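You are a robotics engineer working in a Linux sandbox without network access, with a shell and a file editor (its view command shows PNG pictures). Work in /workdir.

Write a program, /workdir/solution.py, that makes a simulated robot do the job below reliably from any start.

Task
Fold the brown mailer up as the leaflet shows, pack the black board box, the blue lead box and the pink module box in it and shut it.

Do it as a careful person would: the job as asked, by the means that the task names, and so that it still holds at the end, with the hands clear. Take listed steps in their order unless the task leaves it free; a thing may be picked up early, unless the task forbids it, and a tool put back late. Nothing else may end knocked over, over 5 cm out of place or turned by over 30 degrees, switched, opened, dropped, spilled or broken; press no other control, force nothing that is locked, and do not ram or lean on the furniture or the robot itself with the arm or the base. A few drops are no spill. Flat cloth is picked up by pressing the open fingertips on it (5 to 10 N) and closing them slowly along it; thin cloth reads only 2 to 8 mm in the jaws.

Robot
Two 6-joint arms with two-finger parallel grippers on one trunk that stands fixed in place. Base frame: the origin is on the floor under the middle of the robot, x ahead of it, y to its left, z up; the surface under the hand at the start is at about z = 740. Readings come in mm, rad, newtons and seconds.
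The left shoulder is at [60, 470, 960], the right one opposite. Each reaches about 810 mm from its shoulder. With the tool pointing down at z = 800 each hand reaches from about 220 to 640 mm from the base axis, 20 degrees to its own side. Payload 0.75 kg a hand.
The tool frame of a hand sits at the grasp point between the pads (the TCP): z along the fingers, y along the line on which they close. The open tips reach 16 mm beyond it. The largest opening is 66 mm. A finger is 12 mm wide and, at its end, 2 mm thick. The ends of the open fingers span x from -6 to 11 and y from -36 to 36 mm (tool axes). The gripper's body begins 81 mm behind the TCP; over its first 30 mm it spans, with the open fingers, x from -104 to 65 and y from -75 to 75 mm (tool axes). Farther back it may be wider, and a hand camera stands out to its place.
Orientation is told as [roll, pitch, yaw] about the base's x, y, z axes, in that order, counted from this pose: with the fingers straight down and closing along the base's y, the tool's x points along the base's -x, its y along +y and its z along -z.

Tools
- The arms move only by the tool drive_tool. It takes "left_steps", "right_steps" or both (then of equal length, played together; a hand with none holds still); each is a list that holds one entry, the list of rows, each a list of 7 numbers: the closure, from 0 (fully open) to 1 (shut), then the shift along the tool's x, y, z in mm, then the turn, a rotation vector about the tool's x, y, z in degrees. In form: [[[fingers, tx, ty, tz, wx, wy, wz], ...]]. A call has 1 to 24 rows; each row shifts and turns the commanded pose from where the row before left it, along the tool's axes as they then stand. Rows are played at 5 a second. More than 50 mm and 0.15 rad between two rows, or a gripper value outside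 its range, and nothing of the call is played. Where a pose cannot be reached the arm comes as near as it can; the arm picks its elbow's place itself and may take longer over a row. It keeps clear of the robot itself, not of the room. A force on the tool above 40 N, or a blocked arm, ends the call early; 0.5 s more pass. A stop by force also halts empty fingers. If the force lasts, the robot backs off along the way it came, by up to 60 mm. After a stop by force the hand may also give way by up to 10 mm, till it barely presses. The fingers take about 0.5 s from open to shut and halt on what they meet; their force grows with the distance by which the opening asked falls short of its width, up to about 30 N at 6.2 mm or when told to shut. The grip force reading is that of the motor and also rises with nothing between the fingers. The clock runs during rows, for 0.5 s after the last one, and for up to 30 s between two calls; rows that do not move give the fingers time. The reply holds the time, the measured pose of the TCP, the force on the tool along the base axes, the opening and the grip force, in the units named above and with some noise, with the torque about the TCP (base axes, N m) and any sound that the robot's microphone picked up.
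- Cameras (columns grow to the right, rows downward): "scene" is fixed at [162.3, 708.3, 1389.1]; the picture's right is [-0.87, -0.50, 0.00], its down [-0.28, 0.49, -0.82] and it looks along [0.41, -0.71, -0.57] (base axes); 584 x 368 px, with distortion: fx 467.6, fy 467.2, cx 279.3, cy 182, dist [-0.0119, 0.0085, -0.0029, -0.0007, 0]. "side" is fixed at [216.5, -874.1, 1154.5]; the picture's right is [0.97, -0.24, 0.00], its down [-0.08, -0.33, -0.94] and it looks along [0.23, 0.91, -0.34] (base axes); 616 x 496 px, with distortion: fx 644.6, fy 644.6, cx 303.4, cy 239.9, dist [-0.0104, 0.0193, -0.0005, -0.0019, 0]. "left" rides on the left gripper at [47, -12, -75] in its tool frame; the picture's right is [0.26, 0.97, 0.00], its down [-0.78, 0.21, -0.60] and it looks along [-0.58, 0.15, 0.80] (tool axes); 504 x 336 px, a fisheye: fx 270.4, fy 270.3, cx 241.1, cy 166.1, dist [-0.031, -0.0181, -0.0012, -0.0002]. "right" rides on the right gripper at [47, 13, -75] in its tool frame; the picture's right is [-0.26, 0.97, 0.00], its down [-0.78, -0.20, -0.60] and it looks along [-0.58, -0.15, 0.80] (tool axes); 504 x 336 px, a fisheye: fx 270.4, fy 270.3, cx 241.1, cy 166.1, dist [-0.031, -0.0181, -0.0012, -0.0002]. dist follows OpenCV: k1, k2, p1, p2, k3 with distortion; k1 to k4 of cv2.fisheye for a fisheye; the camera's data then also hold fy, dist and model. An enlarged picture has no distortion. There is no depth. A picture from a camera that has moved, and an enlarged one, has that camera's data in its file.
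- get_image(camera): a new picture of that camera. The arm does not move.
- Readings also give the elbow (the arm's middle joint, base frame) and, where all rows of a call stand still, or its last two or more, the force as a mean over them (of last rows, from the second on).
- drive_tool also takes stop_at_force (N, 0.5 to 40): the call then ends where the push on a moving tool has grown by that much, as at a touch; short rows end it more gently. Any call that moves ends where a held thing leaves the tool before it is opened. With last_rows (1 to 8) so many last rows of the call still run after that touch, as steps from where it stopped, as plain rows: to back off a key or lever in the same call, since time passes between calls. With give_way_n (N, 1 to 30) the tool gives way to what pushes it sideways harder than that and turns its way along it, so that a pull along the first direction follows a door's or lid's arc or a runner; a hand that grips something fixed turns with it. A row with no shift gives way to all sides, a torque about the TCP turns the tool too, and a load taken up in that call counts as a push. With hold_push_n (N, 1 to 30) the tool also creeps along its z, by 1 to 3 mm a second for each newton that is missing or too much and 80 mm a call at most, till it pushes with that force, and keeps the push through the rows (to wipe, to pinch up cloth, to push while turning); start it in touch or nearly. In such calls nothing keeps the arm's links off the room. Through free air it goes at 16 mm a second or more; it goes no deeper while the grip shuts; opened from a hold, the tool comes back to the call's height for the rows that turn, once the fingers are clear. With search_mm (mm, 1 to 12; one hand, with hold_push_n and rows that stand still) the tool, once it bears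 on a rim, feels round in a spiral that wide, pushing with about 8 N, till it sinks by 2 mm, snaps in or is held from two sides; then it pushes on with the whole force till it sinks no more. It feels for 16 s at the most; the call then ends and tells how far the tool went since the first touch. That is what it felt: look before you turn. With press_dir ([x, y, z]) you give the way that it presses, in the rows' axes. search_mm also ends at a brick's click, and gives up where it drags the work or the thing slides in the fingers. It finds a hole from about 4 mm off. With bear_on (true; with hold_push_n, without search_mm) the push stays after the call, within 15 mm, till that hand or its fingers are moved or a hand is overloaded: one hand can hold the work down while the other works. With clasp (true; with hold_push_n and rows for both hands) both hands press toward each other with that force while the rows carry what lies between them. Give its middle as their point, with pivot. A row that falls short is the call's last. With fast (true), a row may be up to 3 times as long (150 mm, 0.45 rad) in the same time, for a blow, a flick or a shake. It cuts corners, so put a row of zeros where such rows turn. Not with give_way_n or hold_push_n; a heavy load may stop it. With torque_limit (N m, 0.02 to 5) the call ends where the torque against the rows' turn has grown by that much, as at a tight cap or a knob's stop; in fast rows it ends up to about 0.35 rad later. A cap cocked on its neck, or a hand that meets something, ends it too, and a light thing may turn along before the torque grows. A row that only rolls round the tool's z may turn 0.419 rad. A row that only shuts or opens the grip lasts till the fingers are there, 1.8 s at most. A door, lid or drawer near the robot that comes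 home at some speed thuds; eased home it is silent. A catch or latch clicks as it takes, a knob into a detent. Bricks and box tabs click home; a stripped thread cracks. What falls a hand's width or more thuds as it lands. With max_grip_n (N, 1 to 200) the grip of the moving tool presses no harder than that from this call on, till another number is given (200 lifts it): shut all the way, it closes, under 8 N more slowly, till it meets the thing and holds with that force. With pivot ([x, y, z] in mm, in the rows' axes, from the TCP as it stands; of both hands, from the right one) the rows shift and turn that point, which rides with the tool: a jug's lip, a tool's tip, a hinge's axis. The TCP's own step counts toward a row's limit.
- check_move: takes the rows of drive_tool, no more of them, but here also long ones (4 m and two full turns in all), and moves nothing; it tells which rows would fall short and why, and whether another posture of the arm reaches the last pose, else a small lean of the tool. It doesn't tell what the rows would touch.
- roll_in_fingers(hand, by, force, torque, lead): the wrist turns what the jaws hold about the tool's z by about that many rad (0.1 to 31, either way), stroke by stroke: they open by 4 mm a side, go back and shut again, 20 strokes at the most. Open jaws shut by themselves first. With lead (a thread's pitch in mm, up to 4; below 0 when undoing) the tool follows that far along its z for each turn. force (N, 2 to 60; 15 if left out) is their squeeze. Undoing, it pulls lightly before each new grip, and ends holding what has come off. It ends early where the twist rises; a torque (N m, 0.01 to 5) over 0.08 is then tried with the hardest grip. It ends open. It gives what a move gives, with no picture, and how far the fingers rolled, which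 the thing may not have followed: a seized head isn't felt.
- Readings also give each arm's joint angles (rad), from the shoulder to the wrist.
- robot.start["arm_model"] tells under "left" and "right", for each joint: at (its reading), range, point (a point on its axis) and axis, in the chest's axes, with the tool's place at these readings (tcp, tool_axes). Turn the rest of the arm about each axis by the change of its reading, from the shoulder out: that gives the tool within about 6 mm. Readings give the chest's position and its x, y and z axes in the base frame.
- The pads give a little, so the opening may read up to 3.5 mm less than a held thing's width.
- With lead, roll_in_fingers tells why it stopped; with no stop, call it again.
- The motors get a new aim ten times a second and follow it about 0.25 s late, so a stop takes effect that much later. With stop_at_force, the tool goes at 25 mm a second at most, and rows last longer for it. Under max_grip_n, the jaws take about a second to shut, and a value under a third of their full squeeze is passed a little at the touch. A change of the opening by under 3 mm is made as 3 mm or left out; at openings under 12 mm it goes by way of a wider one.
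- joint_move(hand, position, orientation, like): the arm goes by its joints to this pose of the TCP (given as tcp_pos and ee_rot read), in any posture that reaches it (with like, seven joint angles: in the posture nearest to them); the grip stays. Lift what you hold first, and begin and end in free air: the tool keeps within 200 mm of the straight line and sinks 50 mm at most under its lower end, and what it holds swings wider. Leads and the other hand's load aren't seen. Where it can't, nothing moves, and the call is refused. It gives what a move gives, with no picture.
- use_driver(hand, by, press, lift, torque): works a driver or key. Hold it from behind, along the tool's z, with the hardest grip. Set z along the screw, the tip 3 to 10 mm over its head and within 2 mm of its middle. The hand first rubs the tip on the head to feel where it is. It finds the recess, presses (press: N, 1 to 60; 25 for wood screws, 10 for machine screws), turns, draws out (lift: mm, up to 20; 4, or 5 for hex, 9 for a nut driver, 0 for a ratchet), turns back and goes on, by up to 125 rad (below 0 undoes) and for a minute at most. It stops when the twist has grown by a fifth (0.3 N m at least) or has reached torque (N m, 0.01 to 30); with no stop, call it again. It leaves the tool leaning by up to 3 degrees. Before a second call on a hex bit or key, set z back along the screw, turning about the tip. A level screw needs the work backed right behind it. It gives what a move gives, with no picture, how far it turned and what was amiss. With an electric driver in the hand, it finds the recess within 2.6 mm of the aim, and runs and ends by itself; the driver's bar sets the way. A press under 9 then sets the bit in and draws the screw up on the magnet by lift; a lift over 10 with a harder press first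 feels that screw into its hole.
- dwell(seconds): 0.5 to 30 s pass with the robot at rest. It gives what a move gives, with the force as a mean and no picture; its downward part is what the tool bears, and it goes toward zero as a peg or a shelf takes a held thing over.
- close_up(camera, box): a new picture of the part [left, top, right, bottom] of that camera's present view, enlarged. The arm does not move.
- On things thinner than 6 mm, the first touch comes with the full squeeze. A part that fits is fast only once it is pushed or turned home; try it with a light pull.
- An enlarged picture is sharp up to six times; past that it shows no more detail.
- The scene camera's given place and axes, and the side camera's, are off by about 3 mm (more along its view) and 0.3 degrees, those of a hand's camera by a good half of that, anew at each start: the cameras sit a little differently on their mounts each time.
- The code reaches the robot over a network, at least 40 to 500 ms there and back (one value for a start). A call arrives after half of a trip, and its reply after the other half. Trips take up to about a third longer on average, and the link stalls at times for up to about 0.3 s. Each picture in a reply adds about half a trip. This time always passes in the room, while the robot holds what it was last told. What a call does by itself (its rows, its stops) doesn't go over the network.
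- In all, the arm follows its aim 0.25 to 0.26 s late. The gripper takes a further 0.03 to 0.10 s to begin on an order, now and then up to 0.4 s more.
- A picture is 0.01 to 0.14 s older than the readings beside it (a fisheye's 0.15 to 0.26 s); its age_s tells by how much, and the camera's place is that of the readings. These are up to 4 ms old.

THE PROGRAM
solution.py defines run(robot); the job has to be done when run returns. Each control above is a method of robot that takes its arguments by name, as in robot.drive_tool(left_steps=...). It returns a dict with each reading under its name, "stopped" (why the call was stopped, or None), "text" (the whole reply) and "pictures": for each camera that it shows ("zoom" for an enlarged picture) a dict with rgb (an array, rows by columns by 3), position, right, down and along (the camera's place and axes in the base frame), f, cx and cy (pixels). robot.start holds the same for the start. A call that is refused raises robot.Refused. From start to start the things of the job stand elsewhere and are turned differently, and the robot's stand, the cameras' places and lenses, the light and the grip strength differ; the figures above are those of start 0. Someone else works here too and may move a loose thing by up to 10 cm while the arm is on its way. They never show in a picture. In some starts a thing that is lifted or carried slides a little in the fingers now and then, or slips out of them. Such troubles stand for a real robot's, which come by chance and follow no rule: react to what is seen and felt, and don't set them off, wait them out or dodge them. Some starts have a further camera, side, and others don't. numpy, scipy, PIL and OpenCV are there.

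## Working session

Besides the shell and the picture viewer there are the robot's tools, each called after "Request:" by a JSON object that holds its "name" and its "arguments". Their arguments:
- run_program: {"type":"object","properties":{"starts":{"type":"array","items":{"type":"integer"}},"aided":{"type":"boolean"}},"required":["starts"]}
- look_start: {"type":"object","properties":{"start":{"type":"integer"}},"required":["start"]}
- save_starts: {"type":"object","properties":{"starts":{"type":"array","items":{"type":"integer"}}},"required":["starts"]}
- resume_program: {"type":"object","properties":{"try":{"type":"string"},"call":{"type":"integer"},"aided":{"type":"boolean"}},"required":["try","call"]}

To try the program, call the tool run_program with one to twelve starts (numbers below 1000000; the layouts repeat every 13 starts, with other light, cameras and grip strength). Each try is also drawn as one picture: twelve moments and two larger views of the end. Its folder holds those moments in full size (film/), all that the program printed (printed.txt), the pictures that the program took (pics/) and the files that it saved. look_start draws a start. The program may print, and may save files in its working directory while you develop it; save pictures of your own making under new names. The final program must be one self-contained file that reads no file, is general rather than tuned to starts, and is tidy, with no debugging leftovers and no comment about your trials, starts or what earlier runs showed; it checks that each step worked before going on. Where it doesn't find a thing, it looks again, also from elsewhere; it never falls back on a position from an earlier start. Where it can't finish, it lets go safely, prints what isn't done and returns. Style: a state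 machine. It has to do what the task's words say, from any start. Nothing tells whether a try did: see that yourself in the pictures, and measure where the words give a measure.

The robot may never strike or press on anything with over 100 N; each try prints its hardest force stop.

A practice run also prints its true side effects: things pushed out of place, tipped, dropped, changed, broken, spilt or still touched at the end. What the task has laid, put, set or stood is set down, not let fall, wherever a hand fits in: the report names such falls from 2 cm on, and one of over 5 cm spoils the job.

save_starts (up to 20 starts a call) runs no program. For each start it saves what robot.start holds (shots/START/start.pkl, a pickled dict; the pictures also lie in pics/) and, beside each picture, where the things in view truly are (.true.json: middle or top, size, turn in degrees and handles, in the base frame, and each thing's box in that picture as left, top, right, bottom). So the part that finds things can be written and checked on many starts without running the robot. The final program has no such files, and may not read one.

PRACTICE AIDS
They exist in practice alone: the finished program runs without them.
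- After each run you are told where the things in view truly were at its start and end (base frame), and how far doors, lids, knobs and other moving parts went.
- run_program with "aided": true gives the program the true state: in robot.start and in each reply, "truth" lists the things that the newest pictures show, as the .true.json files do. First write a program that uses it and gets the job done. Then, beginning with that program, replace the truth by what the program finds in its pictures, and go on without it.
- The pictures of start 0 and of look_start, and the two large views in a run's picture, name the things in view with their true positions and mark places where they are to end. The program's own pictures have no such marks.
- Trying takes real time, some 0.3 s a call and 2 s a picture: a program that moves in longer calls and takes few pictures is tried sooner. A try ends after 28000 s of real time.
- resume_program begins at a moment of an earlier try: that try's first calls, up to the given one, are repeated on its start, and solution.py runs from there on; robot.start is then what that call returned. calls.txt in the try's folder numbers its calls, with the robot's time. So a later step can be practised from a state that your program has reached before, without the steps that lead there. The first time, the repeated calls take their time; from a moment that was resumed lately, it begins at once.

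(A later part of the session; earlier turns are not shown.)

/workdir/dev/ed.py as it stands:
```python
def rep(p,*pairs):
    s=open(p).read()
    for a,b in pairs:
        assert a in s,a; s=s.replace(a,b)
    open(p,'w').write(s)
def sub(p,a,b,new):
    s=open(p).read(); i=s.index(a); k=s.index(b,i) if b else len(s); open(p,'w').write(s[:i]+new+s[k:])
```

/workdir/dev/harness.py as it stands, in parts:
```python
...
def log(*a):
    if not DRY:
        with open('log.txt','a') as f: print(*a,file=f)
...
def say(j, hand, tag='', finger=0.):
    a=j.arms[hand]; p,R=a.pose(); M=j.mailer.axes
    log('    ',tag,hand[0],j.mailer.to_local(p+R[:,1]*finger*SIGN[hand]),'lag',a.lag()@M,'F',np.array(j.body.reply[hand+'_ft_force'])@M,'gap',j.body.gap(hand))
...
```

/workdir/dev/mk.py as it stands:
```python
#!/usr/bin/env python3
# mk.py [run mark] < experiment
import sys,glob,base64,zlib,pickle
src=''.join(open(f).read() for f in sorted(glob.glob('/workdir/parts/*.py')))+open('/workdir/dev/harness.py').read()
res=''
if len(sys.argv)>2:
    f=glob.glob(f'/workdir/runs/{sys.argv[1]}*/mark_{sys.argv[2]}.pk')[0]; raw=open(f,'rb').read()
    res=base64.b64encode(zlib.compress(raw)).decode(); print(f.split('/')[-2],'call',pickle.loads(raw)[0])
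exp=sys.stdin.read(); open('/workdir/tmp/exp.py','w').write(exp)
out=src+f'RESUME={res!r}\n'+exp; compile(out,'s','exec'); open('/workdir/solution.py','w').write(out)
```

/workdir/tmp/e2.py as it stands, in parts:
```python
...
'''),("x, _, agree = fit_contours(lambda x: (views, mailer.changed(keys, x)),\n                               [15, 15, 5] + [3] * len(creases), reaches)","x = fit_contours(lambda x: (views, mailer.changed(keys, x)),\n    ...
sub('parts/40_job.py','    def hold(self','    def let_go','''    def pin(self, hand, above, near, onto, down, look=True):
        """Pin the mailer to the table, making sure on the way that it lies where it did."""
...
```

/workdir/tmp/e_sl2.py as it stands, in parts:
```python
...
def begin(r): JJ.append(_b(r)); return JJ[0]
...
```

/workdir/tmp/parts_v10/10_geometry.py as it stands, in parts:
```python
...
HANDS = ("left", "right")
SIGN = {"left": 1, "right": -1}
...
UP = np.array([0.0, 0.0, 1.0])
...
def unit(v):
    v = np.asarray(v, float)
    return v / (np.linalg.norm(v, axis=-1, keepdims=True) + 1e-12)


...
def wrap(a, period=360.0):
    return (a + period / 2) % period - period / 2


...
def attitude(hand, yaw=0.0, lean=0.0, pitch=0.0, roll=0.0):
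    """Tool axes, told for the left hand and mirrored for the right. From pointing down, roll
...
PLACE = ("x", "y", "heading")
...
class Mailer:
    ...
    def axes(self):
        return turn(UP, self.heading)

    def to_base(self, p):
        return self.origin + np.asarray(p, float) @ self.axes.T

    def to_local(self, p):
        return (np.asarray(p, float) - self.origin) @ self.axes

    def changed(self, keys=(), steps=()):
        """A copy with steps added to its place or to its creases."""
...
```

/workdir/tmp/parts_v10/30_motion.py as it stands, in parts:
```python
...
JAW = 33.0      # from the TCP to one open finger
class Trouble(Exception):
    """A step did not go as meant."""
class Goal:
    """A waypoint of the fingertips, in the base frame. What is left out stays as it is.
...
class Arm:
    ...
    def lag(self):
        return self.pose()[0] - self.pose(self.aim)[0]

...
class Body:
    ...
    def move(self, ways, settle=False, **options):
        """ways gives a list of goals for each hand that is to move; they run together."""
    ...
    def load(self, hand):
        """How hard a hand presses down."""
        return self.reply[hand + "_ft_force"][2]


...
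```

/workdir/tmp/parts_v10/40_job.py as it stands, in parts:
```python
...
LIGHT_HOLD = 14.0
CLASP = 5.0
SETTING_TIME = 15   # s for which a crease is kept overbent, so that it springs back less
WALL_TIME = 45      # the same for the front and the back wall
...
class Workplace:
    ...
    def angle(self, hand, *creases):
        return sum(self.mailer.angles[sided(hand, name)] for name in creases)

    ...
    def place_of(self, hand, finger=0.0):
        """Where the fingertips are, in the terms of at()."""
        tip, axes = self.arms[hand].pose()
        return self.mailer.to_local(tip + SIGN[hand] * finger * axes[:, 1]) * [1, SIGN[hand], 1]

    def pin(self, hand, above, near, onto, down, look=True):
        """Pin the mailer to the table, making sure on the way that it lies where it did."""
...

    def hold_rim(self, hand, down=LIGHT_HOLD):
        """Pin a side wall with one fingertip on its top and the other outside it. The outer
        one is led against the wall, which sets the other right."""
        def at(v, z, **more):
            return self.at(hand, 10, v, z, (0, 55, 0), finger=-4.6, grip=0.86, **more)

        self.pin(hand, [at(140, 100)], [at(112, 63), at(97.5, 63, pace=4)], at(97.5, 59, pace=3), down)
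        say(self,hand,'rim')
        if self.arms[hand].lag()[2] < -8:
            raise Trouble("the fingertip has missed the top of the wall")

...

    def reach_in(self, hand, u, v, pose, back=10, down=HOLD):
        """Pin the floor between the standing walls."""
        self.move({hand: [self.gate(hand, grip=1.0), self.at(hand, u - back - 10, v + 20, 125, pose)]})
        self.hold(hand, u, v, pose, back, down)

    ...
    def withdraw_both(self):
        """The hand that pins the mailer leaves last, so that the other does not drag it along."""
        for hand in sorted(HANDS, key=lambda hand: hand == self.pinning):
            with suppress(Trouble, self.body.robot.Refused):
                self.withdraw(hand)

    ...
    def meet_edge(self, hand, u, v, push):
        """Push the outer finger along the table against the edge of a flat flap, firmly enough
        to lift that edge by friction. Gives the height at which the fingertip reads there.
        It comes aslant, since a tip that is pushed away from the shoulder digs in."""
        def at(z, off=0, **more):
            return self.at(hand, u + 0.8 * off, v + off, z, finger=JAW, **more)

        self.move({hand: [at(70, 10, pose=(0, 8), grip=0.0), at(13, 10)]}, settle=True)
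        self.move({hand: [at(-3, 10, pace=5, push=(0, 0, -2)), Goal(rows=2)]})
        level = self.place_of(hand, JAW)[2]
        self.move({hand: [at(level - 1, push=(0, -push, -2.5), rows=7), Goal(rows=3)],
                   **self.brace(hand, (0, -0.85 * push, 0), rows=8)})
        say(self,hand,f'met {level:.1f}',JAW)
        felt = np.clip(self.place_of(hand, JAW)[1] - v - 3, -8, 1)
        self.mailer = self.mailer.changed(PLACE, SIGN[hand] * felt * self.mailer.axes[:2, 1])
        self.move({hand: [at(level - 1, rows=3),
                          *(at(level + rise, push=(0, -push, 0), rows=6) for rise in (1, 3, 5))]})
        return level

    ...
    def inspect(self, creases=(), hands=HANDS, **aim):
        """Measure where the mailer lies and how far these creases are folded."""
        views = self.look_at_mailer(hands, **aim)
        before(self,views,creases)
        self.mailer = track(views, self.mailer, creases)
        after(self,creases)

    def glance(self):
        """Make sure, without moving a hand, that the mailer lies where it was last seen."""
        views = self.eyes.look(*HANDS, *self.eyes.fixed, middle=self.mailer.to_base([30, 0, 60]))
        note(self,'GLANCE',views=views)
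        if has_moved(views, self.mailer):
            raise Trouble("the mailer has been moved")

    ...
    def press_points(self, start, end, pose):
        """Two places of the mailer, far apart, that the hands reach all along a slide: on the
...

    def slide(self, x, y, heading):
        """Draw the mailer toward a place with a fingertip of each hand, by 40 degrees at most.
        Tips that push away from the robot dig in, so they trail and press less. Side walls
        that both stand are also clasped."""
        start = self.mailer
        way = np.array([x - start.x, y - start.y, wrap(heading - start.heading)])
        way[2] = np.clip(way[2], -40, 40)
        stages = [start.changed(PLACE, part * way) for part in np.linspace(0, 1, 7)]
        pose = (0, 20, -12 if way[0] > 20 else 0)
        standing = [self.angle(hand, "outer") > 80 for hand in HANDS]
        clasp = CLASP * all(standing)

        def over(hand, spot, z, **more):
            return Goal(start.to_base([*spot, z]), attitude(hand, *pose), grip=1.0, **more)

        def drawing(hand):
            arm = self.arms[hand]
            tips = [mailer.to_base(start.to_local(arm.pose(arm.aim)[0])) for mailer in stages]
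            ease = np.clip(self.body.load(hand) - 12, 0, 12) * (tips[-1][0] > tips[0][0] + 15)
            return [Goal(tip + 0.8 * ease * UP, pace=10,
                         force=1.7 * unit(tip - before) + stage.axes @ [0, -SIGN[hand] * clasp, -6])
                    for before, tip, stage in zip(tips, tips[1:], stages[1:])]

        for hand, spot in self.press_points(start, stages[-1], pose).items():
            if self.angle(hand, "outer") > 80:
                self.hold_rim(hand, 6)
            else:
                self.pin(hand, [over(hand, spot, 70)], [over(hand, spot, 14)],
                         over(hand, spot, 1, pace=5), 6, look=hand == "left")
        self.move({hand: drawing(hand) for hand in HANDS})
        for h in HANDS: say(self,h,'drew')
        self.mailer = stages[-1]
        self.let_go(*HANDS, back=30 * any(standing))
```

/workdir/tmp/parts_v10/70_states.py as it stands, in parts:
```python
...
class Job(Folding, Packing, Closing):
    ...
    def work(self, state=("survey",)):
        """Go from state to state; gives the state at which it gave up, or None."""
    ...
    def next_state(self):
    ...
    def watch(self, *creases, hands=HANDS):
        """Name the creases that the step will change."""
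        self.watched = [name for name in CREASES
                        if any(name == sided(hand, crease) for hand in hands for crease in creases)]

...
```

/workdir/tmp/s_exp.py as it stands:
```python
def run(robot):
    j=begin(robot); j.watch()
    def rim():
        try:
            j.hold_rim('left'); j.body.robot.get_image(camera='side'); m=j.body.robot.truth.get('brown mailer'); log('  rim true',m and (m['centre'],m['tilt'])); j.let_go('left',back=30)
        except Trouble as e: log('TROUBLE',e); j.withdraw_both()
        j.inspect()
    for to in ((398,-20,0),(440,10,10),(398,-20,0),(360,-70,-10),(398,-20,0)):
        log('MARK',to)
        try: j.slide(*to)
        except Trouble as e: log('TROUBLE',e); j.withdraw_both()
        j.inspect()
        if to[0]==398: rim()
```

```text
truly, parts that move: brown mailer right inner wall turns from 90 (shut) to 0 (open) degrees: 0 at the start, -0.1 to 107.6 on the way, 87.1 at the end; brown mailer right wall top turns from 90 (shut) to 0 (open) degrees: 0 at the start, -0.1 to 98.7 on the way, 92.2 at the end; brown mailer left front ear turns from 90 (shut) to 0 (open) degrees: -0 at the start, -70.4 to 158.8 on the way, 89.7 at the end; brown mailer left outer wall turns from 90 (shut) to 0 (open) degrees: -0 at the start, -2 to 90.5 on the way, 89.5 at the end; brown mailer right outer wall turns from 90 (shut) to 0 (open) degrees: -0 at the start, -0.1 to 90.4 on the way, 89.5 at the end; brown mailer front wall turns from 90 (shut) to 0 (open) degrees: 0 at the start, 0 to 160 on the way, 89.4 at the end; brown mailer left wall top turns from 90 (shut) to 0 (open) degrees: 0 at the start, -0.8 to 99.1 on the way, 93 at the end; brown mailer right back ear turns from 90 (shut) to 0 (open) degrees: 0 at the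 start, -73.9 to 149.2 on the way, 89.5 at the end
The mailer is folded, packed and shut.

start 136: the program ran to its end; ended at 1741 s after 871 calls; force stops 0; side effects: none; picture: runs/104_start136/film.png
truly, at the start (base frame, mm): brown mailer middle [334.0, -59.0, 741.0], turned -94.0 degrees; black board box middle [514.0, -387.0, 749.0], turned -41.0 degrees; brown mailer inside top [338.0, -59.0, 743.0], turned -94.0 degrees; blue lead box middle [586.0, 242.0, 750.0], turned 13.0 degrees; pink module box middle [663.0, -162.0, 757.0], turned -165.0 degrees; brown mailer right wall top middle [323.0, -224.0, 741.0], turned to 0.0 degrees (shut 90.0, open 0.0); brown mailer right inner wall middle [321.0, -255.0, 741.0], turned to 0.0 degrees (shut 90.0, open 0.0); brown mailer right outer wall middle [325.0, -191.0, 741.0], turned to -0.0 degrees (shut 90.0, open 0.0); brown mailer left front ear middle [258.0, 71.0, 741.0], turned to -0.0 degrees (shut 90.0, open 0.0); brown mailer right back ear middle [410.0, -189.0, 741.0], turned to 0.0 degrees (shut 90.0, open 0.0); brown mailer left outer wall middle [343.0, 73.0, 741.0], turned to -0.0 degrees (shut 90.0, open 0.0); brown mailer left wall top middle [345.0, 105.0, 741.0], turned to 0.0 degrees (shut 90.0, open 0.0); brown mailer left inner wall middle [347.0, 137.0, 741.0], turned to 0.0 degrees (shut 90.0, open 0.0); brown mailer right front ear middle [242.0, -178.0, 741.0], turned to -0.0 degrees (shut 90.0, open 0.0); brown mailer front wall middle [249.0, -53.0, 741.0], turned to 0.0 degrees (shut 90.0, open 0.0); brown mailer right lid wing middle [496.0, -183.0, 741.0], turned to 0.0 degrees (shut 90.0, open 0.0)
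truly, at the end (base frame, mm): brown mailer middle [413.0, -23.0, 741.0], turned -88.0 degrees; black board box middle [423.0, -76.0, 752.0], turned 5.0 degrees; brown mailer inside top [417.0, -23.0, 743.0], turned -88.0 degrees; blue lead box middle [419.0, 32.0, 753.0], turned 0.0 degrees; pink module box middle [424.0, -19.0, 760.0], turned -177.0 degrees; brown mailer right wall top middle [417.0, -123.0, 799.0], turned to 92.3 degrees (shut 90.0, open 0.0); brown mailer left wall top middle [409.0, 77.0, 799.0], turned to 94.1 degrees (shut 90.0, open 0.0); brown mailer right front ear middle [385.0, -124.0, 769.0], turned to 89.5 degrees (shut 90.0, open 0.0); brown mailer left front ear middle [377.0, 76.0, 769.0], turned to 89.7 degrees (shut 90.0, open 0.0); brown mailer right lid wing middle [417.0, -113.0, 776.0], turned to 95.2 degrees (shut 90.0, open 0.0); brown mailer right outer wall middle [417.0, -126.0, 771.0], turned to 89.5 degrees (shut 90.0, open 0.0); brown mailer right inner wall middle [417.0, -119.0, 771.0], turned to 87.0 degrees (shut 90.0, open 0.0); brown mailer left lid wing middle [410.0, 68.0, 776.0], turned to 92.2 degrees (shut 90.0, open 0.0); brown mailer left outer wall middle [409.0, 80.0, 771.0], turned to 89.6 degrees (shut 90.0, open 0.0); brown mailer left inner wall middle [409.0, 73.0, 771.0], turned to 85.1 degrees (shut 90.0, open 0.0); brown mailer lid middle [414.0, -23.0, 797.0], turned to 91.5 degrees (shut 90.0, open 0.0)
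truly, parts that move: brown mailer right wall top turns from 90 (shut) to 0 (open) degrees: 0 at the start, -0.2 to 99.2 on the way, 92.3 at the end; brown mailer right inner wall turns from 90 (shut) to 0 (open) degrees: 0 at the start, -0.1 to 110 on the way, 87 at the end; brown mailer right outer wall turns from 90 (shut) to 0 (open) degrees: -0 at the start, -0.1 to 90.5 on the way, 89.5 at the end; brown mailer left front ear turns from 90 (shut) to 0 (open) degrees: -0 at the start, -68.2 to 156.6 on the way, 89.7 at the end; brown mailer right back ear turns from 90 (shut) to 0 (open) degrees: 0 at the start, -70.4 to 152.4 on the way, 89.5 at the end; brown mailer left outer wall turns from 90 (shut) to 0 (open) degrees: -0 at the start, -1.8 to 90.5 on the way, 89.6 at the end; brown mailer left wall top turns from 90 (shut) to 0 (open) degrees: 0 at the start, -0.8 to 98.6 on the way, 94.1 at the end; brown mailer left inner wall turns from 90 (shut) to 0 (open) degrees: 0 at the start, -0.2 to 104.3 on the way, 85.1 at the end
The mailer is folded, packed and shut.
```

```bash
cd /workdir && ls runs/104_start130 | head; wc -l runs/104_start130/calls.txt; sed -n '900,903p' runs/104_start130/calls.txt | cut -c1-200; grep -n -i "reach" runs/104_start130/calls.txt | cut -c1-200 | head -5; cat dev/mont.py; ls runs/104_start130/film
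```

```text
calls.txt
film
film.png
pics
printed.txt
solution.py
1379 runs/104_start130/calls.txt
900 1882.0 s get_image
901 1884.3 s drive_tool
902 1884.5 s get_image
903 1884.8 s get_image
import sys,cv2,numpy as np,glob,os
# usage: mont.py cols width files...
cols=int(sys.argv[1]); W=int(sys.argv[2]); fs=[]
for a in sys.argv[3:]: fs+=sorted(glob.glob(a))
ims=[]
for f in fs:
    i=cv2.imread(f); i=cv2.resize(i,(W,int(i.shape[0]*W/i.shape[1])),interpolation=cv2.INTER_AREA if W<i.shape[1] else cv2.INTER_CUBIC)
    cv2.putText(i,os.path.basename(f)[:-4],(4,14),0,0.5,(0,255,255),1); ims.append(i)
rows=[]
for a in range(0,len(ims),cols):
    r=ims[a:a+cols]; H=max(i.shape[0] for i in r)
    r=[np.pad(i,((0,H-i.shape[0]),(0,0),(0,0))) for i in r]+[np.zeros((H,W,3),np.uint8)]*(cols-len(r))
    rows.append(np.hstack(r))
cv2.imwrite('/workdir/tmp/m.png',np.vstack(rows))
00_0s.png
01_47s.png
02_124s.png
03_195s.png
04_305s.png
05_519s.png
06_873s.png
07_1106s.png
08_1387s.png
09_1631s.png
10_2242s.png
11_2569s.png
```

View /workdir/runs/104_start134/film.png

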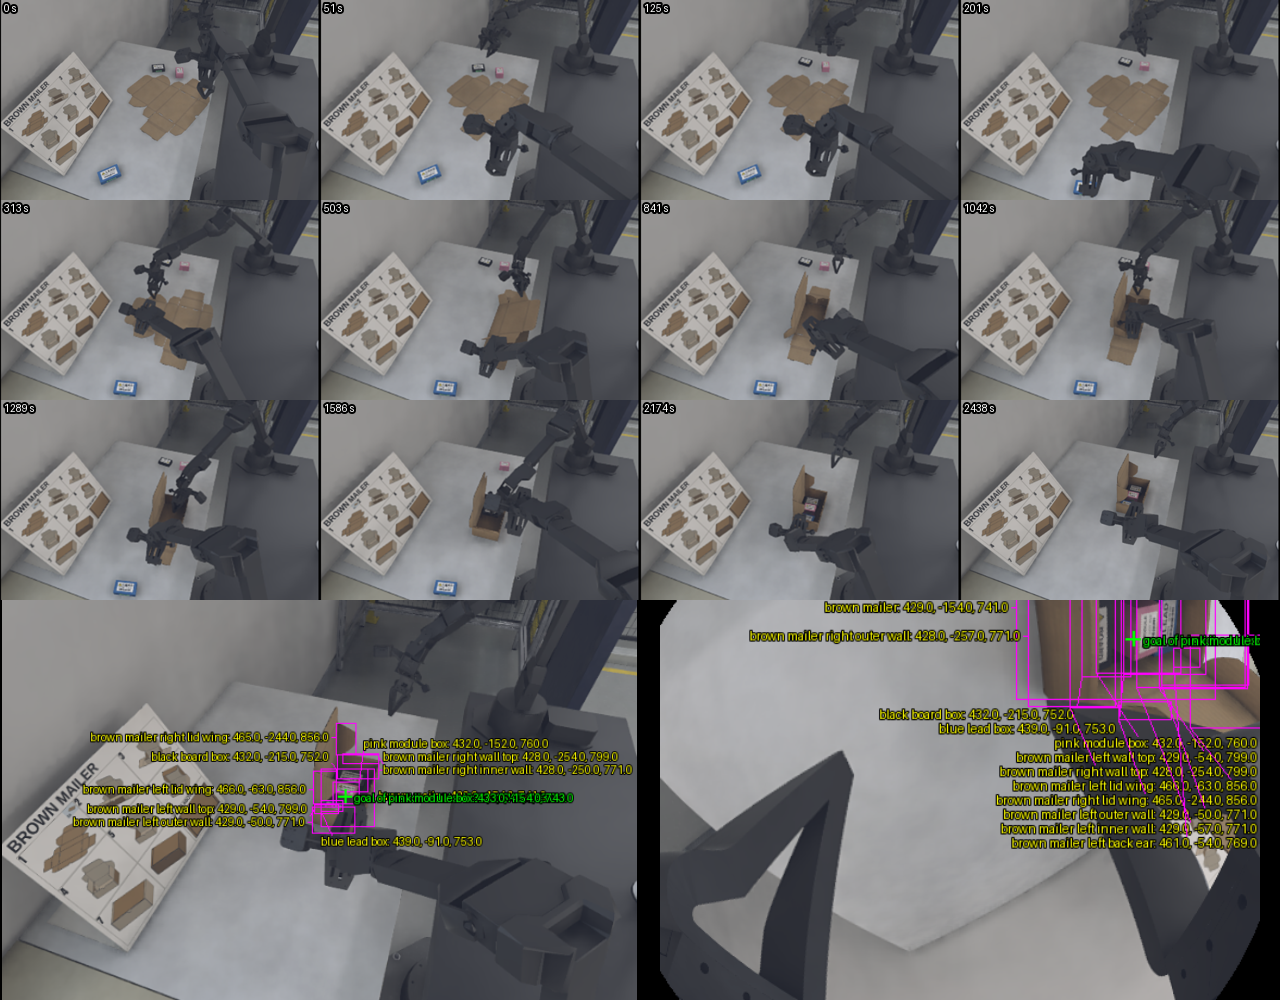

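```bash
cd /workdir && echo "UNTIL='lid'" | python3 dev/mk.py
```

```text
(no output)
```

Request:
{"name": "run_program", "arguments": {"starts": [130,134], "aided": true}}

```text
start 130: the program ran to its end; ended at 1742 s after 862 calls; force stops 0; side effects: none; picture: runs/105_start130/film.png
truly, at the start (base frame, mm): brown mailer middle [376.0, -58.0, 741.0], turned -78.0 degrees; black board box middle [497.0, -342.0, 749.0], turned -174.0 degrees; brown mailer inside top [380.0, -57.0, 743.0], turned -78.0 degrees; blue lead box middle [441.0, 276.0, 750.0], turned 47.0 degrees; pink module box middle [647.0, -234.0, 757.0], turned -85.0 degrees; brown mailer right inner wall middle [417.0, -250.0, 741.0], turned to 0.0 degrees (shut 90.0, open 0.0); brown mailer right wall top middle [410.0, -219.0, 741.0], turned to 0.0 degrees (shut 90.0, open 0.0); brown mailer right outer wall middle [404.0, -188.0, 741.0], turned to -0.0 degrees (shut 90.0, open 0.0); brown mailer right back ear middle [484.0, -163.0, 741.0], turned to 0.0 degrees (shut 90.0, open 0.0); brown mailer right front ear middle [320.0, -198.0, 741.0], turned to -0.0 degrees (shut 90.0, open 0.0); brown mailer right lid wing middle [566.0, -133.0, 741.0], turned to 0.0 degrees (shut 90.0, open 0.0); brown mailer left front ear middle [268.0, 47.0, 741.0], turned to -0.0 degrees (shut 90.0, open 0.0); brown mailer left outer wall middle [349.0, 72.0, 741.0], turned to -0.0 degrees (shut 90.0, open 0.0); brown mailer left wall top middle [342.0, 103.0, 741.0], turned to 0.0 degrees (shut 90.0, open 0.0); brown mailer left inner wall middle [335.0, 134.0, 741.0], turned to 0.0 degrees (shut 90.0, open 0.0); brown mailer front wall middle [293.0, -76.0, 741.0],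 turned to 0.0 degrees (shut 90.0, open 0.0)
truly, at the end (base frame, mm): brown mailer middle [411.0, -22.0, 741.0], turned -88.0 degrees; black board box middle [417.0, -73.0, 752.0], turned -175.0 degrees; brown mailer inside top [415.0, -22.0, 743.0], turned -88.0 degrees; blue lead box middle [413.0, 33.0, 753.0], turned 178.0 degrees; pink module box middle [415.0, -19.0, 760.0], turned -178.0 degrees; brown mailer left lid wing middle [447.0, 70.0, 856.0], turned to 94.5 degrees (shut 90.0, open 0.0); brown mailer right lid wing middle [452.0, -113.0, 856.0], turned to 90.2 degrees (shut 90.0, open 0.0); brown mailer tuck flap middle [473.0, -20.0, 935.0], turned to 0.1 degrees (shut 90.0, open 0.0); brown mailer right wall top middle [414.0, -122.0, 799.0], turned to 93.1 degrees (shut 90.0, open 0.0); brown mailer left wall top middle [408.0, 78.0, 799.0], turned to 92.8 degrees (shut 90.0, open 0.0); brown mailer lid middle [470.0, -20.0, 854.0], turned to -1.2 degrees (shut 90.0, open 0.0); brown mailer right front ear middle [382.0, -123.0, 769.0], turned to 89.5 degrees (shut 90.0, open 0.0); brown mailer left front ear middle [376.0, 77.0, 769.0], turned to 89.5 degrees (shut 90.0, open 0.0); brown mailer right outer wall middle [414.0, -125.0, 771.0], turned to 89.5 degrees (shut 90.0, open 0.0); brown mailer right inner wall middle [414.0, -118.0, 771.0], turned to 86.2 degrees (shut 90.0, open 0.0); brown mailer left outer wall middle [408.0, 82.0, 771.0], turned to 89.5 degrees (shut 90.0, open 0.0)
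truly, parts that move: brown mailer right inner wall turns from 90 (shut) to 0 (open) degrees: 0 at the start, -0.1 to 107 on the way, 86.2 at the end; brown mailer right wall top turns from 90 (shut) to 0 (open) degrees: 0 at the start, -0.2 to 98.9 on the way, 93.1 at the end; brown mailer right outer wall turns from 90 (shut) to 0 (open) degrees: -0 at the start, -0.1 to 90.5 on the way, 89.5 at the end; brown mailer right back ear turns from 90 (shut) to 0 (open) degrees: 0 at the start, -72.6 to 148.9 on the way, 89.5 at the end; brown mailer right front ear turns from 90 (shut) to 0 (open) degrees: -0 at the start, -70.7 to 151.1 on the way, 89.5 at the end; brown mailer right lid wing turns from 90 (shut) to 0 (open) degrees: 0 at the start, -36 to 151 on the way, 90.2 at the end; brown mailer left front ear turns from 90 (shut) to 0 (open) degrees: -0 at the start, -70.7 to 156.6 on the way, 89.5 at the end; brown mailer left outer wall turns from 90 (shut) to 0 (open) degrees: -0 at the start, -0.9 to 90.5 on the way, 89.5 at the end
 .. lid1

start 134: the program ran to its end; ended at 2114 s after 958 calls; force stops 0; side effects: none; picture: runs/105_start134/film.png
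truly, at the start (base frame, mm): brown mailer middle [398.0, -119.0, 741.0], turned -111.0 degrees; black board box middle [574.0, -362.0, 749.0], turned -156.0 degrees; brown mailer inside top [401.0, -120.0, 743.0], turned -111.0 degrees; blue lead box middle [557.0, 314.0, 750.0], turned -136.0 degrees; pink module box middle [446.0, -351.0, 757.0], turned 108.0 degrees; brown mailer right outer wall middle [351.0, -243.0, 741.0], turned to -0.0 degrees (shut 90.0, open 0.0); brown mailer right wall top middle [339.0, -273.0, 741.0], turned to 0.0 degrees (shut 90.0, open 0.0); brown mailer right inner wall middle [328.0, -303.0, 741.0], turned to 0.0 degrees (shut 90.0, open 0.0); brown mailer right front ear middle [275.0, -206.0, 741.0], turned to -0.0 degrees (shut 90.0, open 0.0); brown mailer right back ear middle [432.0, -265.0, 741.0], turned to 0.0 degrees (shut 90.0, open 0.0); brown mailer left front ear middle [363.0, 28.0, 741.0], turned to -0.0 degrees (shut 90.0, open 0.0); brown mailer front wall middle [318.0, -89.0, 741.0], turned to 0.0 degrees (shut 90.0, open 0.0); brown mailer back wall middle [478.0, -149.0, 741.0], turned to -0.0 degrees (shut 90.0, open 0.0); brown mailer left outer wall middle [445.0, 5.0, 741.0], turned to -0.0 degrees (shut 90.0, open 0.0); brown mailer right lid wing middle [517.0, -285.0, 741.0], turned to 0.0 degrees (shut 90.0, open 0.0); brown mailer left wall top middle [456.0, 35.0, 741.0], turned to 0.0 degrees (shut 90.0, open 0.0)
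truly, at the end (base frame, mm): brown mailer middle [410.0, -19.0, 741.0], turned -88.0 degrees; black board box middle [420.0, -72.0, 752.0], turned 8.0 degrees; brown mailer inside top [414.0, -19.0, 743.0], turned -88.0 degrees; blue lead box middle [420.0, 35.0, 753.0], turned 177.0 degrees; pink module box middle [415.0, -18.0, 760.0], turned -177.0 degrees; brown mailer left lid wing middle [446.0, 73.0, 856.0], turned to 94.0 degrees (shut 90.0, open 0.0); brown mailer right lid wing middle [451.0, -110.0, 856.0], turned to 90.7 degrees (shut 90.0, open 0.0); brown mailer tuck flap middle [473.0, -17.0, 935.0], turned to 0.0 degrees (shut 90.0, open 0.0); brown mailer right wall top middle [413.0, -119.0, 799.0], turned to 92.4 degrees (shut 90.0, open 0.0); brown mailer left wall top middle [407.0, 81.0, 799.0], turned to 92.6 degrees (shut 90.0, open 0.0); brown mailer lid middle [470.0, -17.0, 854.0], turned to -1.4 degrees (shut 90.0, open 0.0); brown mailer right front ear middle [382.0, -120.0, 769.0], turned to 89.5 degrees (shut 90.0, open 0.0); brown mailer left front ear middle [375.0, 80.0, 769.0], turned to 89.5 degrees (shut 90.0, open 0.0); brown mailer right outer wall middle [413.0, -123.0, 771.0], turned to 89.5 degrees (shut 90.0, open 0.0); brown mailer left outer wall middle [407.0, 84.0, 771.0], turned to 89.5 degrees (shut 90.0, open 0.0); brown mailer right inner wall middle [413.0, -116.0, 771.0], turned to 86.8 degrees (shut 90.0, open 0.0)
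truly, parts that move: brown mailer right outer wall turns from 90 (shut) to 0 (open) degrees: -0 at the start, -0.1 to 90.6 on the way, 89.5 at the end; brown mailer right wall top turns from 90 (shut) to 0 (open) degrees: 0 at the start, -0.2 to 98.3 on the way, 92.4 at the end; brown mailer right inner wall turns from 90 (shut) to 0 (open) degrees: 0 at the start, 0 to 108.4 on the way, 86.8 at the end; brown mailer right front ear turns from 90 (shut) to 0 (open) degrees: -0 at the start, -74.7 to 159 on the way, 89.5 at the end; brown mailer right back ear turns from 90 (shut) to 0 (open) degrees: 0 at the start, -68.9 to 148.6 on the way, 89.5 at the end; brown mailer left front ear turns from 90 (shut) to 0 (open) degrees: -0 at the start, -74.7 to 158.1 on the way, 89.5 at the end; brown mailer front wall turns from 90 (shut) to 0 (open) degrees: 0 at the start, -0.2 to 161.4 on the way, 89.6 at the end; brown mailer back wall turns from 90 (shut) to 0 (open) degrees: -0 at the start, -0.1 to 159.3 on the way, 89.1 at the end
front_wall2 ears_right2 .. lid1
```

```bash
cd /workdir && python3 - <<'E'
import sys; sys.path.insert(0,'dev')
from ed import *
p='parts/40_job.py'
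sub(p,"    def hold_rim(","    def reach_in(",'''    def feel_side(self, hand, v, finger=0.0):
        """Correct the mailer's place by a fingertip that touches its side, which lies at v."""
        felt = np.clip(self.place_of(hand, finger)[1] - v, -8, 1)
        self.mailer = self.mailer.changed(PLACE, SIGN[hand] * felt * self.mailer.axes[:2, 1])

    def hold_rim(self, hand, down=LIGHT_HOLD):
        """Pin a side wall by its narrow top. A nudge from outside first tells where it is."""
        def at(v, z, **more):
            return self.at(hand, 10, v, z, (0, 55, 0), grip=1.0, **more)

        self.move({hand: [at(140, 100)]})
        self.glance()
        self.move({hand: [at(120, 60), at(116, 46)]}, settle=True)
        self.move({hand: [at(101, 46, pace=3), Goal(rows=2)]})
        say(self,hand,'nudged')
        self.feel_side(hand, 106)
        self.pin(hand, [at(114, 48, pace=5), at(110, 72)], [at(98.5, 70, pace=6)],
                 at(98.5, 58, pace=3), down, look=False)
        say(self,hand,'rim')
        if self.arms[hand].lag()[2] < -10:
            raise Trouble("the fingertips have missed the top of the wall")
        self.glance()

    def let_go(self, *hands, height=70):
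        self.move({hand: [Goal(force=np.zeros(3), rows=2), Goal(shift=8 * UP, pace=4),
                          Goal(shift=(height - 8) * UP)] for hand in hands})

''')
rep(p,("""        felt = np.clip(self.place_of(hand, JAW)[1] - v - 3, -8, 1)
        self.mailer = self.mailer.changed(PLACE, SIGN[hand] * felt * self.mailer.axes[:2, 1])
        self.move""","""        self.feel_side(hand, v + 3, JAW)
        self.move"""),("CLASP = 5.0\n","CLASP = 4.0         # N asked of each hand that slides it by its side walls\n"))
sub(p,"    def slide(",None,'''    def slide(self, x, y, heading):
        """Bring the mailer toward a place, turning it by 40 degrees at most."""
        start = self.mailer
        way = np.array([x - start.x, y - start.y, wrap(heading - start.heading)])
        way[2] = np.clip(way[2], -40, 40)
        stages = [start.changed(PLACE, part * way) for part in np.linspace(0, 1, 7)]
        if min(self.angle(hand, "outer") for hand in HANDS) > 80:
            self.slide_clasped(stages)
        else:
            self.slide_pressed(stages)

    def slide_clasped(self, stages):
        """Lead the mailer through these places between the fingertips, by its side walls."""
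        def at(hand, mailer, v, z=40, push=0.0, **more):
            return Goal(mailer.to_base([10, SIGN[hand] * v, z]), attitude(hand, 0, 55), grip=1.0,
                        force=-SIGN[hand] * push * mailer.axes[:, 1], **more)

        start, end = stages[0], stages[-1]
        self.move({hand: [at(hand, start, 145, 100)] for hand in HANDS})
        self.glance()
        self.move({hand: [at(hand, start, 120)] for hand in HANDS}, settle=True)
        self.move({hand: [at(hand, stage, 105, push=CLASP, rows=4) for stage in stages] for hand in HANDS})
        for h in HANDS: say(self,h,'clasped')
        self.mailer = end
        self.move({hand: [at(hand, end, 105, rows=3), at(hand, end, 125, pace=5), at(hand, end, 145, 100)]
                   for hand in HANDS})

    def slide_pressed(self, stages):
        """Draw the mailer through these places with the fingertips pressed on it.
        Tips that push away from the robot dig in, so they trail and press less."""
        start, end = stages[0], stages[-1]
        pose = (0, 20, -12 if end.x - start.x > 20 else 0)

        def over(hand, spot, z, **more):
            return Goal(start.to_base([*spot, z]), attitude(hand, *pose), grip=1.0, **more)

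        def drawing(hand):
            arm = self.arms[hand]
            tips = [mailer.to_base(self.mailer.to_local(arm.pose(arm.aim)[0])) for mailer in stages]
            ease = np.clip(self.body.load(hand) - 12, 0, 12) * (tips[-1][0] > tips[0][0] + 15)
            return [Goal(tip + 0.8 * ease * UP, force=1.7 * unit(tip - before) - 6 * UP, pace=10)
                    for before, tip in zip(tips, tips[1:])]

        for hand, spot in self.press_points(start, end, pose).items():
            if self.angle(hand, "outer") > 80:
                self.hold_rim(hand, 6)
            else:
                self.pin(hand, [over(hand, spot, 70)], [over(hand, spot, 14)],
                         over(hand, spot, 1, pace=5), 6, look=hand == "left")
        self.move({hand: drawing(hand) for hand in HANDS})
        for h in HANDS: say(self,h,'drew')
        self.mailer = end
        self.let_go(*HANDS)
''')
open('tmp/s_exp.py','w').write('''def run(robot):
    j=begin(robot); j.watch()
    def rim():
        try:
            j.hold_rim('left'); j.body.robot.get_image(camera='scene'); m=j.body.robot.truth.get('brown mailer'); log('  rim true',m and (m['centre'],m['tilt']))
        except Trouble as e: log('TROUBLE',e)
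        j.withdraw_both(); j.inspect()
    rim()
    for to in (TO,(398,-20,0)):
        log('MARK',to)
        try: j.slide(*to)
        except Trouble as e: log('TROUBLE',e); j.withdraw_both()
        j.inspect()
    print(j.work(j.next_state()))
''')
E
(cat tmp/s_exp.py; echo "TO=(450,-110,-30)") | python3 dev/mk.py 105_start130 lid1
```

```text
105_start130 call 862
```

Request:
{"name": "resume_program", "arguments": {"try": "105_start130", "call": 862, "aided": true}}

```text
start 130: the program ran to its end; ended at 1965 s after 138 calls; force stops 0; side effects: none; picture: runs/106_start130/film.png
truly, at the start (base frame, mm): brown mailer middle [376.0, -58.0, 741.0], turned -78.0 degrees; black board box middle [497.0, -342.0, 749.0], turned -174.0 degrees; brown mailer inside top [380.0, -57.0, 743.0], turned -78.0 degrees; blue lead box middle [441.0, 276.0, 750.0], turned 47.0 degrees; pink module box middle [647.0, -234.0, 757.0], turned -85.0 degrees; brown mailer right inner wall middle [417.0, -250.0, 741.0], turned to 0.0 degrees (shut 90.0, open 0.0); brown mailer right wall top middle [410.0, -219.0, 741.0], turned to 0.0 degrees (shut 90.0, open 0.0); brown mailer right outer wall middle [404.0, -188.0, 741.0], turned to -0.0 degrees (shut 90.0, open 0.0); brown mailer right back ear middle [484.0, -163.0, 741.0], turned to 0.0 degrees (shut 90.0, open 0.0); brown mailer right front ear middle [320.0, -198.0, 741.0], turned to -0.0 degrees (shut 90.0, open 0.0); brown mailer right lid wing middle [566.0, -133.0, 741.0], turned to 0.0 degrees (shut 90.0, open 0.0); brown mailer left front ear middle [268.0, 47.0, 741.0], turned to -0.0 degrees (shut 90.0, open 0.0); brown mailer left outer wall middle [349.0, 72.0, 741.0],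 turned to -0.0 degrees (shut 90.0, open 0.0); brown mailer left wall top middle [342.0, 103.0, 741.0], turned to 0.0 degrees (shut 90.0, open 0.0); brown mailer left inner wall middle [335.0, 134.0, 741.0], turned to 0.0 degrees (shut 90.0, open 0.0); brown mailer front wall middle [293.0, -76.0, 741.0], turned to 0.0 degrees (shut 90.0, open 0.0)
truly, at the end (base frame, mm): brown mailer middle [401.0, -28.0, 741.0], turned -89.0 degrees; black board box middle [406.0, -81.0, 752.0], turned -177.0 degrees; brown mailer inside top [405.0, -28.0, 743.0], turned -89.0 degrees; blue lead box middle [405.0, 26.0, 753.0], turned -179.0 degrees; pink module box middle [406.0, -25.0, 760.0], turned -180.0 degrees; brown mailer right wall top middle [402.0, -128.0, 799.0], turned to 92.8 degrees (shut 90.0, open 0.0); brown mailer left wall top middle [400.0, 72.0, 799.0], turned to 94.0 degrees (shut 90.0, open 0.0); brown mailer right front ear middle [370.0, -128.0, 769.0], turned to 89.5 degrees (shut 90.0, open 0.0); brown mailer left front ear middle [368.0, 72.0, 769.0], turned to 89.7 degrees (shut 90.0, open 0.0); brown mailer right lid wing middle [403.0, -120.0, 776.0], turned to 89.9 degrees (shut 90.0, open 0.0); brown mailer right outer wall middle [402.0, -131.0, 771.0], turned to 89.5 degrees (shut 90.0, open 0.0); brown mailer left lid wing middle [401.0, 63.0, 776.0], turned to 94.5 degrees (shut 90.0, open 0.0); brown mailer right inner wall middle [402.0, -124.0, 771.0], turned to 86.5 degrees (shut 90.0, open 0.0); brown mailer left outer wall middle [400.0, 76.0, 771.0], turned to 89.5 degrees (shut 90.0, open 0.0); brown mailer left inner wall middle [400.0, 69.0, 771.0], turned to 85.3 degrees (shut 90.0, open 0.0); brown mailer lid middle [402.0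, -28.0, 797.0], turned to 91.5 degrees (shut 90.0, open 0.0)
truly, parts that move: brown mailer right inner wall turns from 90 (shut) to 0 (open) degrees: 0 at the start, -0.1 to 107 on the way, 86.5 at the end; brown mailer right wall top turns from 90 (shut) to 0 (open) degrees: 0 at the start, -0.2 to 98.9 on the way, 92.8 at the end; brown mailer right outer wall turns from 90 (shut) to 0 (open) degrees: -0 at the start, -0.1 to 90.5 on the way, 89.5 at the end; brown mailer right back ear turns from 90 (shut) to 0 (open) degrees: 0 at the start, -72.6 to 148.9 on the way, 89.5 at the end; brown mailer right front ear turns from 90 (shut) to 0 (open) degrees: -0 at the start, -70.7 to 151.1 on the way, 89.5 at the end; brown mailer right lid wing turns from 90 (shut) to 0 (open) degrees: 0 at the start, -36 to 151 on the way, 89.9 at the end; brown mailer left front ear turns from 90 (shut) to 0 (open) degrees: -0 at the start, -70.7 to 156.6 on the way, 89.7 at the end; brown mailer left outer wall turns from 90 (shut) to 0 (open) degrees: -0 at the start, -0.9 to 90.5 on the way, 89.5 at the end
None
```

```bash
cd /workdir && grep -v "GLANCE\|glance\|items" runs/106_start130/log.txt | cut -c1-100; (cat tmp/s_exp.py; echo "TO=(350,60,35)") | python3 dev/mk.py 105_start134 lid1
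```

```text
     nudged l [13.4 98.4 49.4] lag [ 3.4 -2.6  3.4] F [-1.9  2.7  0.6] gap 0.0
     rim l [12.3 96.7 62. ] lag [ 2.4 -1.8  4. ] F [ 1.1 -4.  21.6] gap 0.0
  rim true ([411.0, -29.0, 744.0], 2)
LOOK 899 412 -30 1.7 err 0.9 -1.5 -0.3 | LBE=90 LFE=90 LI=86 LR=93 RI=86 RR=93
MARK (450, -110, -30)
     clasped l [109.1   8.6  42. ] lag [9.6 5.1 2. ] F [ 0.2 11.7  1.6] gap 0.0
     clasped r [  -6.3 -173.6   38.1] lag [ 4.5  1.7 -1.9] F [-1.4 -7.5 -4.5] gap 0.0
LOOK 919 453 -110 -29.0 err 0.7 -1.2 -0.0 | LBE=90 LFE=90 LI=86 LR=93 RI=86
MARK (398, -20, 0)
     clasped l [-129.3  146.9   42.8] lag [ 4.5 -2.1  2.8] F [-0.6  7.5 -2.2] gap 0.0
     clasped r [-23.9 -35.3  39.5] lag [ 8.  -0.7 -0.5] F [  2.7 -10.8   1.4] gap 0.0
LOOK 939 401 -23 -0.0 err 0.5 -0.9 -0.0 | LBE=90 LFE=90 LI=86 LR=93 RI=86
MARK lid1 939 t=1835
     nudged l [12.7 98.3 49.1] lag [ 2.7 -2.7  3.1] F [-2.6  3.   1.4] gap 0.0
     rim l [10.9 95.3 61.3] lag [ 0.9 -3.3  3.3] F [ 2.4 -3.1 21.5] gap 0.0
     grasp r [ 61.2 -39.6 203. ] lag [-1.3  0.4  1.6] F [-2.7 -0.5  0.5] gap 1.9
     tuck r [ 24.4 -39.5 166.3] lag [-0.5  0.5 -1.4] F [-2.7 -2.8  2.5] gap 1.9
LOOK 979 402 -30 0.6 err 0.6 -2.1 0.6 lid=2(2) tuck=55(56) | LBE=90 LFE=90 LI=85 LR=95 RW=90
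      r [  1.  -12.  171.1] lag [-1.  -1.7 -2.1] F [3.8 2.9 3.1] gap 40.8
      r [-18.2 -12.5 141.4] lag [-0.9 -2.1 -5. ] F [-0.5 -0.1  6. ] gap 41.0
      r [-25.5 -11.9 116. ] lag [-1.2 -1.6 -2.9] F [-1.1  0.4  5.9] gap 41.6
      r [-36.6 -12.6  88.1] lag [-0.9 -2.5 -3. ] F [0.8 3.2 2.3] gap 41.6
      r [-40.9 -13.3  58. ] lag [ 1.4 -3.1 -2.6] F [-1.   1.8  5.1] gap 41.9
      r [-53.8 -14.   80.1] lag [ 5.5 -3.8 -2.3] F [ 0.1 -1.3  3.4] gap 55.9
      r [-59.2 -15.7  63.2] lag [ 5.8 -5.4 -1. ] F [-2.4 -4.5 12.3] gap 58.6
LOOK 1000 401 -29 0.7 err 0.3 -1.0 -0.3 lid=95(92) tuck=83(88) | LBE=90 LFE=90 LI=85 LR=94 RI=86 RW=
105_start134 call 958
```

Request:
{"name": "resume_program", "arguments": {"try": "105_start134", "call": 958, "aided": true}}

```text
start 134: the program ran to its end; ended at 2362 s after 135 calls; force stops 0; side effects: none; picture: runs/107_start134/film.png
truly, at the start (base frame, mm): brown mailer middle [398.0, -119.0, 741.0], turned -111.0 degrees; black board box middle [574.0, -362.0, 749.0], turned -156.0 degrees; brown mailer inside top [401.0, -120.0, 743.0], turned -111.0 degrees; blue lead box middle [557.0, 314.0, 750.0], turned -136.0 degrees; pink module box middle [446.0, -351.0, 757.0], turned 108.0 degrees; brown mailer right outer wall middle [351.0, -243.0, 741.0], turned to -0.0 degrees (shut 90.0, open 0.0); brown mailer right wall top middle [339.0, -273.0, 741.0], turned to 0.0 degrees (shut 90.0, open 0.0); brown mailer right inner wall middle [328.0, -303.0, 741.0], turned to 0.0 degrees (shut 90.0, open 0.0); brown mailer right front ear middle [275.0, -206.0, 741.0], turned to -0.0 degrees (shut 90.0, open 0.0); brown mailer right back ear middle [432.0, -265.0, 741.0], turned to 0.0 degrees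 (shut 90.0, open 0.0); brown mailer left front ear middle [363.0, 28.0, 741.0], turned to -0.0 degrees (shut 90.0, open 0.0); brown mailer front wall middle [318.0, -89.0, 741.0], turned to 0.0 degrees (shut 90.0, open 0.0); brown mailer back wall middle [478.0, -149.0, 741.0], turned to -0.0 degrees (shut 90.0, open 0.0); brown mailer left outer wall middle [445.0, 5.0, 741.0], turned to -0.0 degrees (shut 90.0, open 0.0); brown mailer right lid wing middle [517.0, -285.0, 741.0], turned to 0.0 degrees (shut 90.0, open 0.0); brown mailer left wall top middle [456.0, 35.0, 741.0], turned to 0.0 degrees (shut 90.0, open 0.0)
truly, at the end (base frame, mm): brown mailer middle [401.0, -23.0, 741.0], turned -90.0 degrees; black board box middle [409.0, -78.0, 752.0], turned 7.0 degrees; brown mailer inside top [405.0, -23.0, 743.0], turned -90.0 degrees; blue lead box middle [413.0, 25.0, 753.0], turned -179.0 degrees; pink module box middle [405.0, -22.0, 760.0], turned -179.0 degrees; brown mailer right wall top middle [401.0, -124.0, 799.0], turned to 92.1 degrees (shut 90.0, open 0.0); brown mailer left wall top middle [400.0, 77.0, 799.0], turned to 94.1 degrees (shut 90.0, open 0.0); brown mailer right front ear middle [370.0, -124.0, 769.0], turned to 89.5 degrees (shut 90.0, open 0.0); brown mailer left front ear middle [368.0, 76.0, 769.0], turned to 89.8 degrees (shut 90.0, open 0.0); brown mailer right lid wing middle [402.0, -115.0, 776.0], turned to 90.4 degrees (shut 90.0, open 0.0); brown mailer left lid wing middle [401.0, 67.0, 776.0], turned to 93.9 degrees (shut 90.0, open 0.0); brown mailer right outer wall middle [401.0, -127.0, 771.0], turned to 89.5 degrees (shut 90.0, open 0.0); brown mailer right inner wall middle [401.0, -120.0, 771.0], turned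 to 87.2 degrees (shut 90.0, open 0.0); brown mailer left outer wall middle [400.0, 80.0, 771.0], turned to 89.6 degrees (shut 90.0, open 0.0); brown mailer left inner wall middle [400.0, 73.0, 771.0], turned to 85.2 degrees (shut 90.0, open 0.0); brown mailer lid middle [401.0, -23.0, 797.0], turned to 91.5 degrees (shut 90.0, open 0.0)
truly, parts that move: brown mailer right outer wall turns from 90 (shut) to 0 (open) degrees: -0 at the start, -0.1 to 90.6 on the way, 89.5 at the end; brown mailer right wall top turns from 90 (shut) to 0 (open) degrees: 0 at the start, -0.2 to 98.3 on the way, 92.1 at the end; brown mailer right inner wall turns from 90 (shut) to 0 (open) degrees: 0 at the start, 0 to 108.4 on the way, 87.2 at the end; brown mailer right front ear turns from 90 (shut) to 0 (open) degrees: -0 at the start, -74.7 to 159 on the way, 89.5 at the end; brown mailer right back ear turns from 90 (shut) to 0 (open) degrees: 0 at the start, -68.9 to 148.6 on the way, 89.5 at the end; brown mailer left front ear turns from 90 (shut) to 0 (open) degrees: -0 at the start, -74.7 to 158.1 on the way, 89.8 at the end; brown mailer front wall turns from 90 (shut) to 0 (open) degrees: 0 at the start, -0.2 to 161.4 on the way, 89.4 at the end; brown mailer back wall turns from 90 (shut) to 0 (open) degrees: -0 at the start, -0.1 to 159.3 on the way, 91.3 at the end
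None
```

```bash
cd /workdir && grep -v "GLANCE\|glance\|items" runs/107_start134/log.txt | cut -c1-100
```

```text
     nudged l [13.8 99.5 45.6] lag [ 3.8 -1.5 -0.4] F [-2.8  2.2  1.3] gap 0.0
     rim l [12.  95.6 62. ] lag [ 2. -3.  4.] F [ 1.3 -3.4 22.9] gap 0.0
  rim true ([410.0, -25.0, 742.0], 1)
LOOK 993 413 -27 1.9 err 2.2 -0.3 -0.1 | LFE=90 LI=86 LR=93 RI=87
MARK (350, 60, 35)
     clasped l [-101.   180.6   38.9] lag [ 8.1 -2.2 -1.1] F [-1.9  7.3 -2.2] gap 0.0
     clasped r [15.3 -0.4 37.1] lag [ 9.8 -7.2 -2.9] F [  2.2 -11.1   2.2] gap 0.0
LOOK 1013 354 62 35.0 err 2.0 0.6 0.0 | LFE=90 LI=86 LR=93
MARK (398, -20, 0)
     clasped l [ 64.2 -14.4  40.3] lag [ 6.6 -2.6  0.3] F [ 4.6 12.1  2.1] gap 0.0
     clasped r [ -60. -182.   38.] lag [ 2.9  1.7 -2. ] F [-2.2 -7.2 -3.6] gap 0.0
LOOK 1033 400 -19 -0.4 err 2.0 -0.5 -0.4 | LFE=90 LI=86 LR=93
MARK lid1 1033 t=2220
     nudged l [14.2 99.4 45.7] lag [ 4.2 -1.6 -0.4] F [-2.4  2.7  0.2] gap 0.0
     rim l [12.9 94.3 62.7] lag [ 2.9 -4.2  4.7] F [ 0.8 -3.1 26.3] gap 0.0
     grasp r [ 63.1 -40.9 202.1] lag [ 0.5 -0.9  0.7] F [-3.6 -2.8 -0.9] gap 1.9
     tuck r [ 27.8 -38.9 167.2] lag [ 3.5  1.1 -0.3] F [-3.4 -3.8  3.5] gap 2.0
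LOOK 1072 402 -25 0.4 err 1.6 -0.4 0.4 lid=2(2) tuck=55(56) | LFE=90 LI=85 LR=95
      r [ -0.   -9.  169.4] lag [-1.4  1.2 -3.8] F [3.9 3.  2.7] gap 40.9
      r [-23.2  -8.  138.6] lag [-5.4  2.3 -7.9] F [-2.5 -2.1  4.6] gap 41.2
      r [-29.4  -8.  112. ] lag [-4.7  2.3 -6.9] F [-1.7 -0.1  5.9] gap 40.6
      r [-39.7  -8.1  86.7] lag [-3.6  1.9 -4.2] F [0.  4.4 1.7] gap 40.6
      r [-41.5  -9.6  56.3] lag [ 1.   0.5 -4. ] F [-0.9  1.   6.4] gap 41.0
      r [-55.5  -9.7  79.8] lag [ 4.   0.3 -2.6] F [ 0.3 -2.1  3.8] gap 54.6
      r [-61.7 -11.1  65.4] lag [ 3.5 -0.8  1.2] F [-4.5 -3.8 14.6] gap 59.9
LOOK 1093 402 -24 0.3 err 1.0 -0.8 0.3 lid=93(92) tuck=84(88) | LFE=90 LI=85 LR=94
```

```bash
cd /workdir && sed -i 's/at(98.5, 70, pace=6)/at(100, 70, pace=6)/; s/at(98.5, 58, pace=3)/at(100, 58, pace=3)/' parts/40_job.py && (cat tmp/s_exp.py; echo "TO=(470,40,20)") | python3 dev/mk.py 096_start113 lid1
```

```text
096_start113 call 877
```

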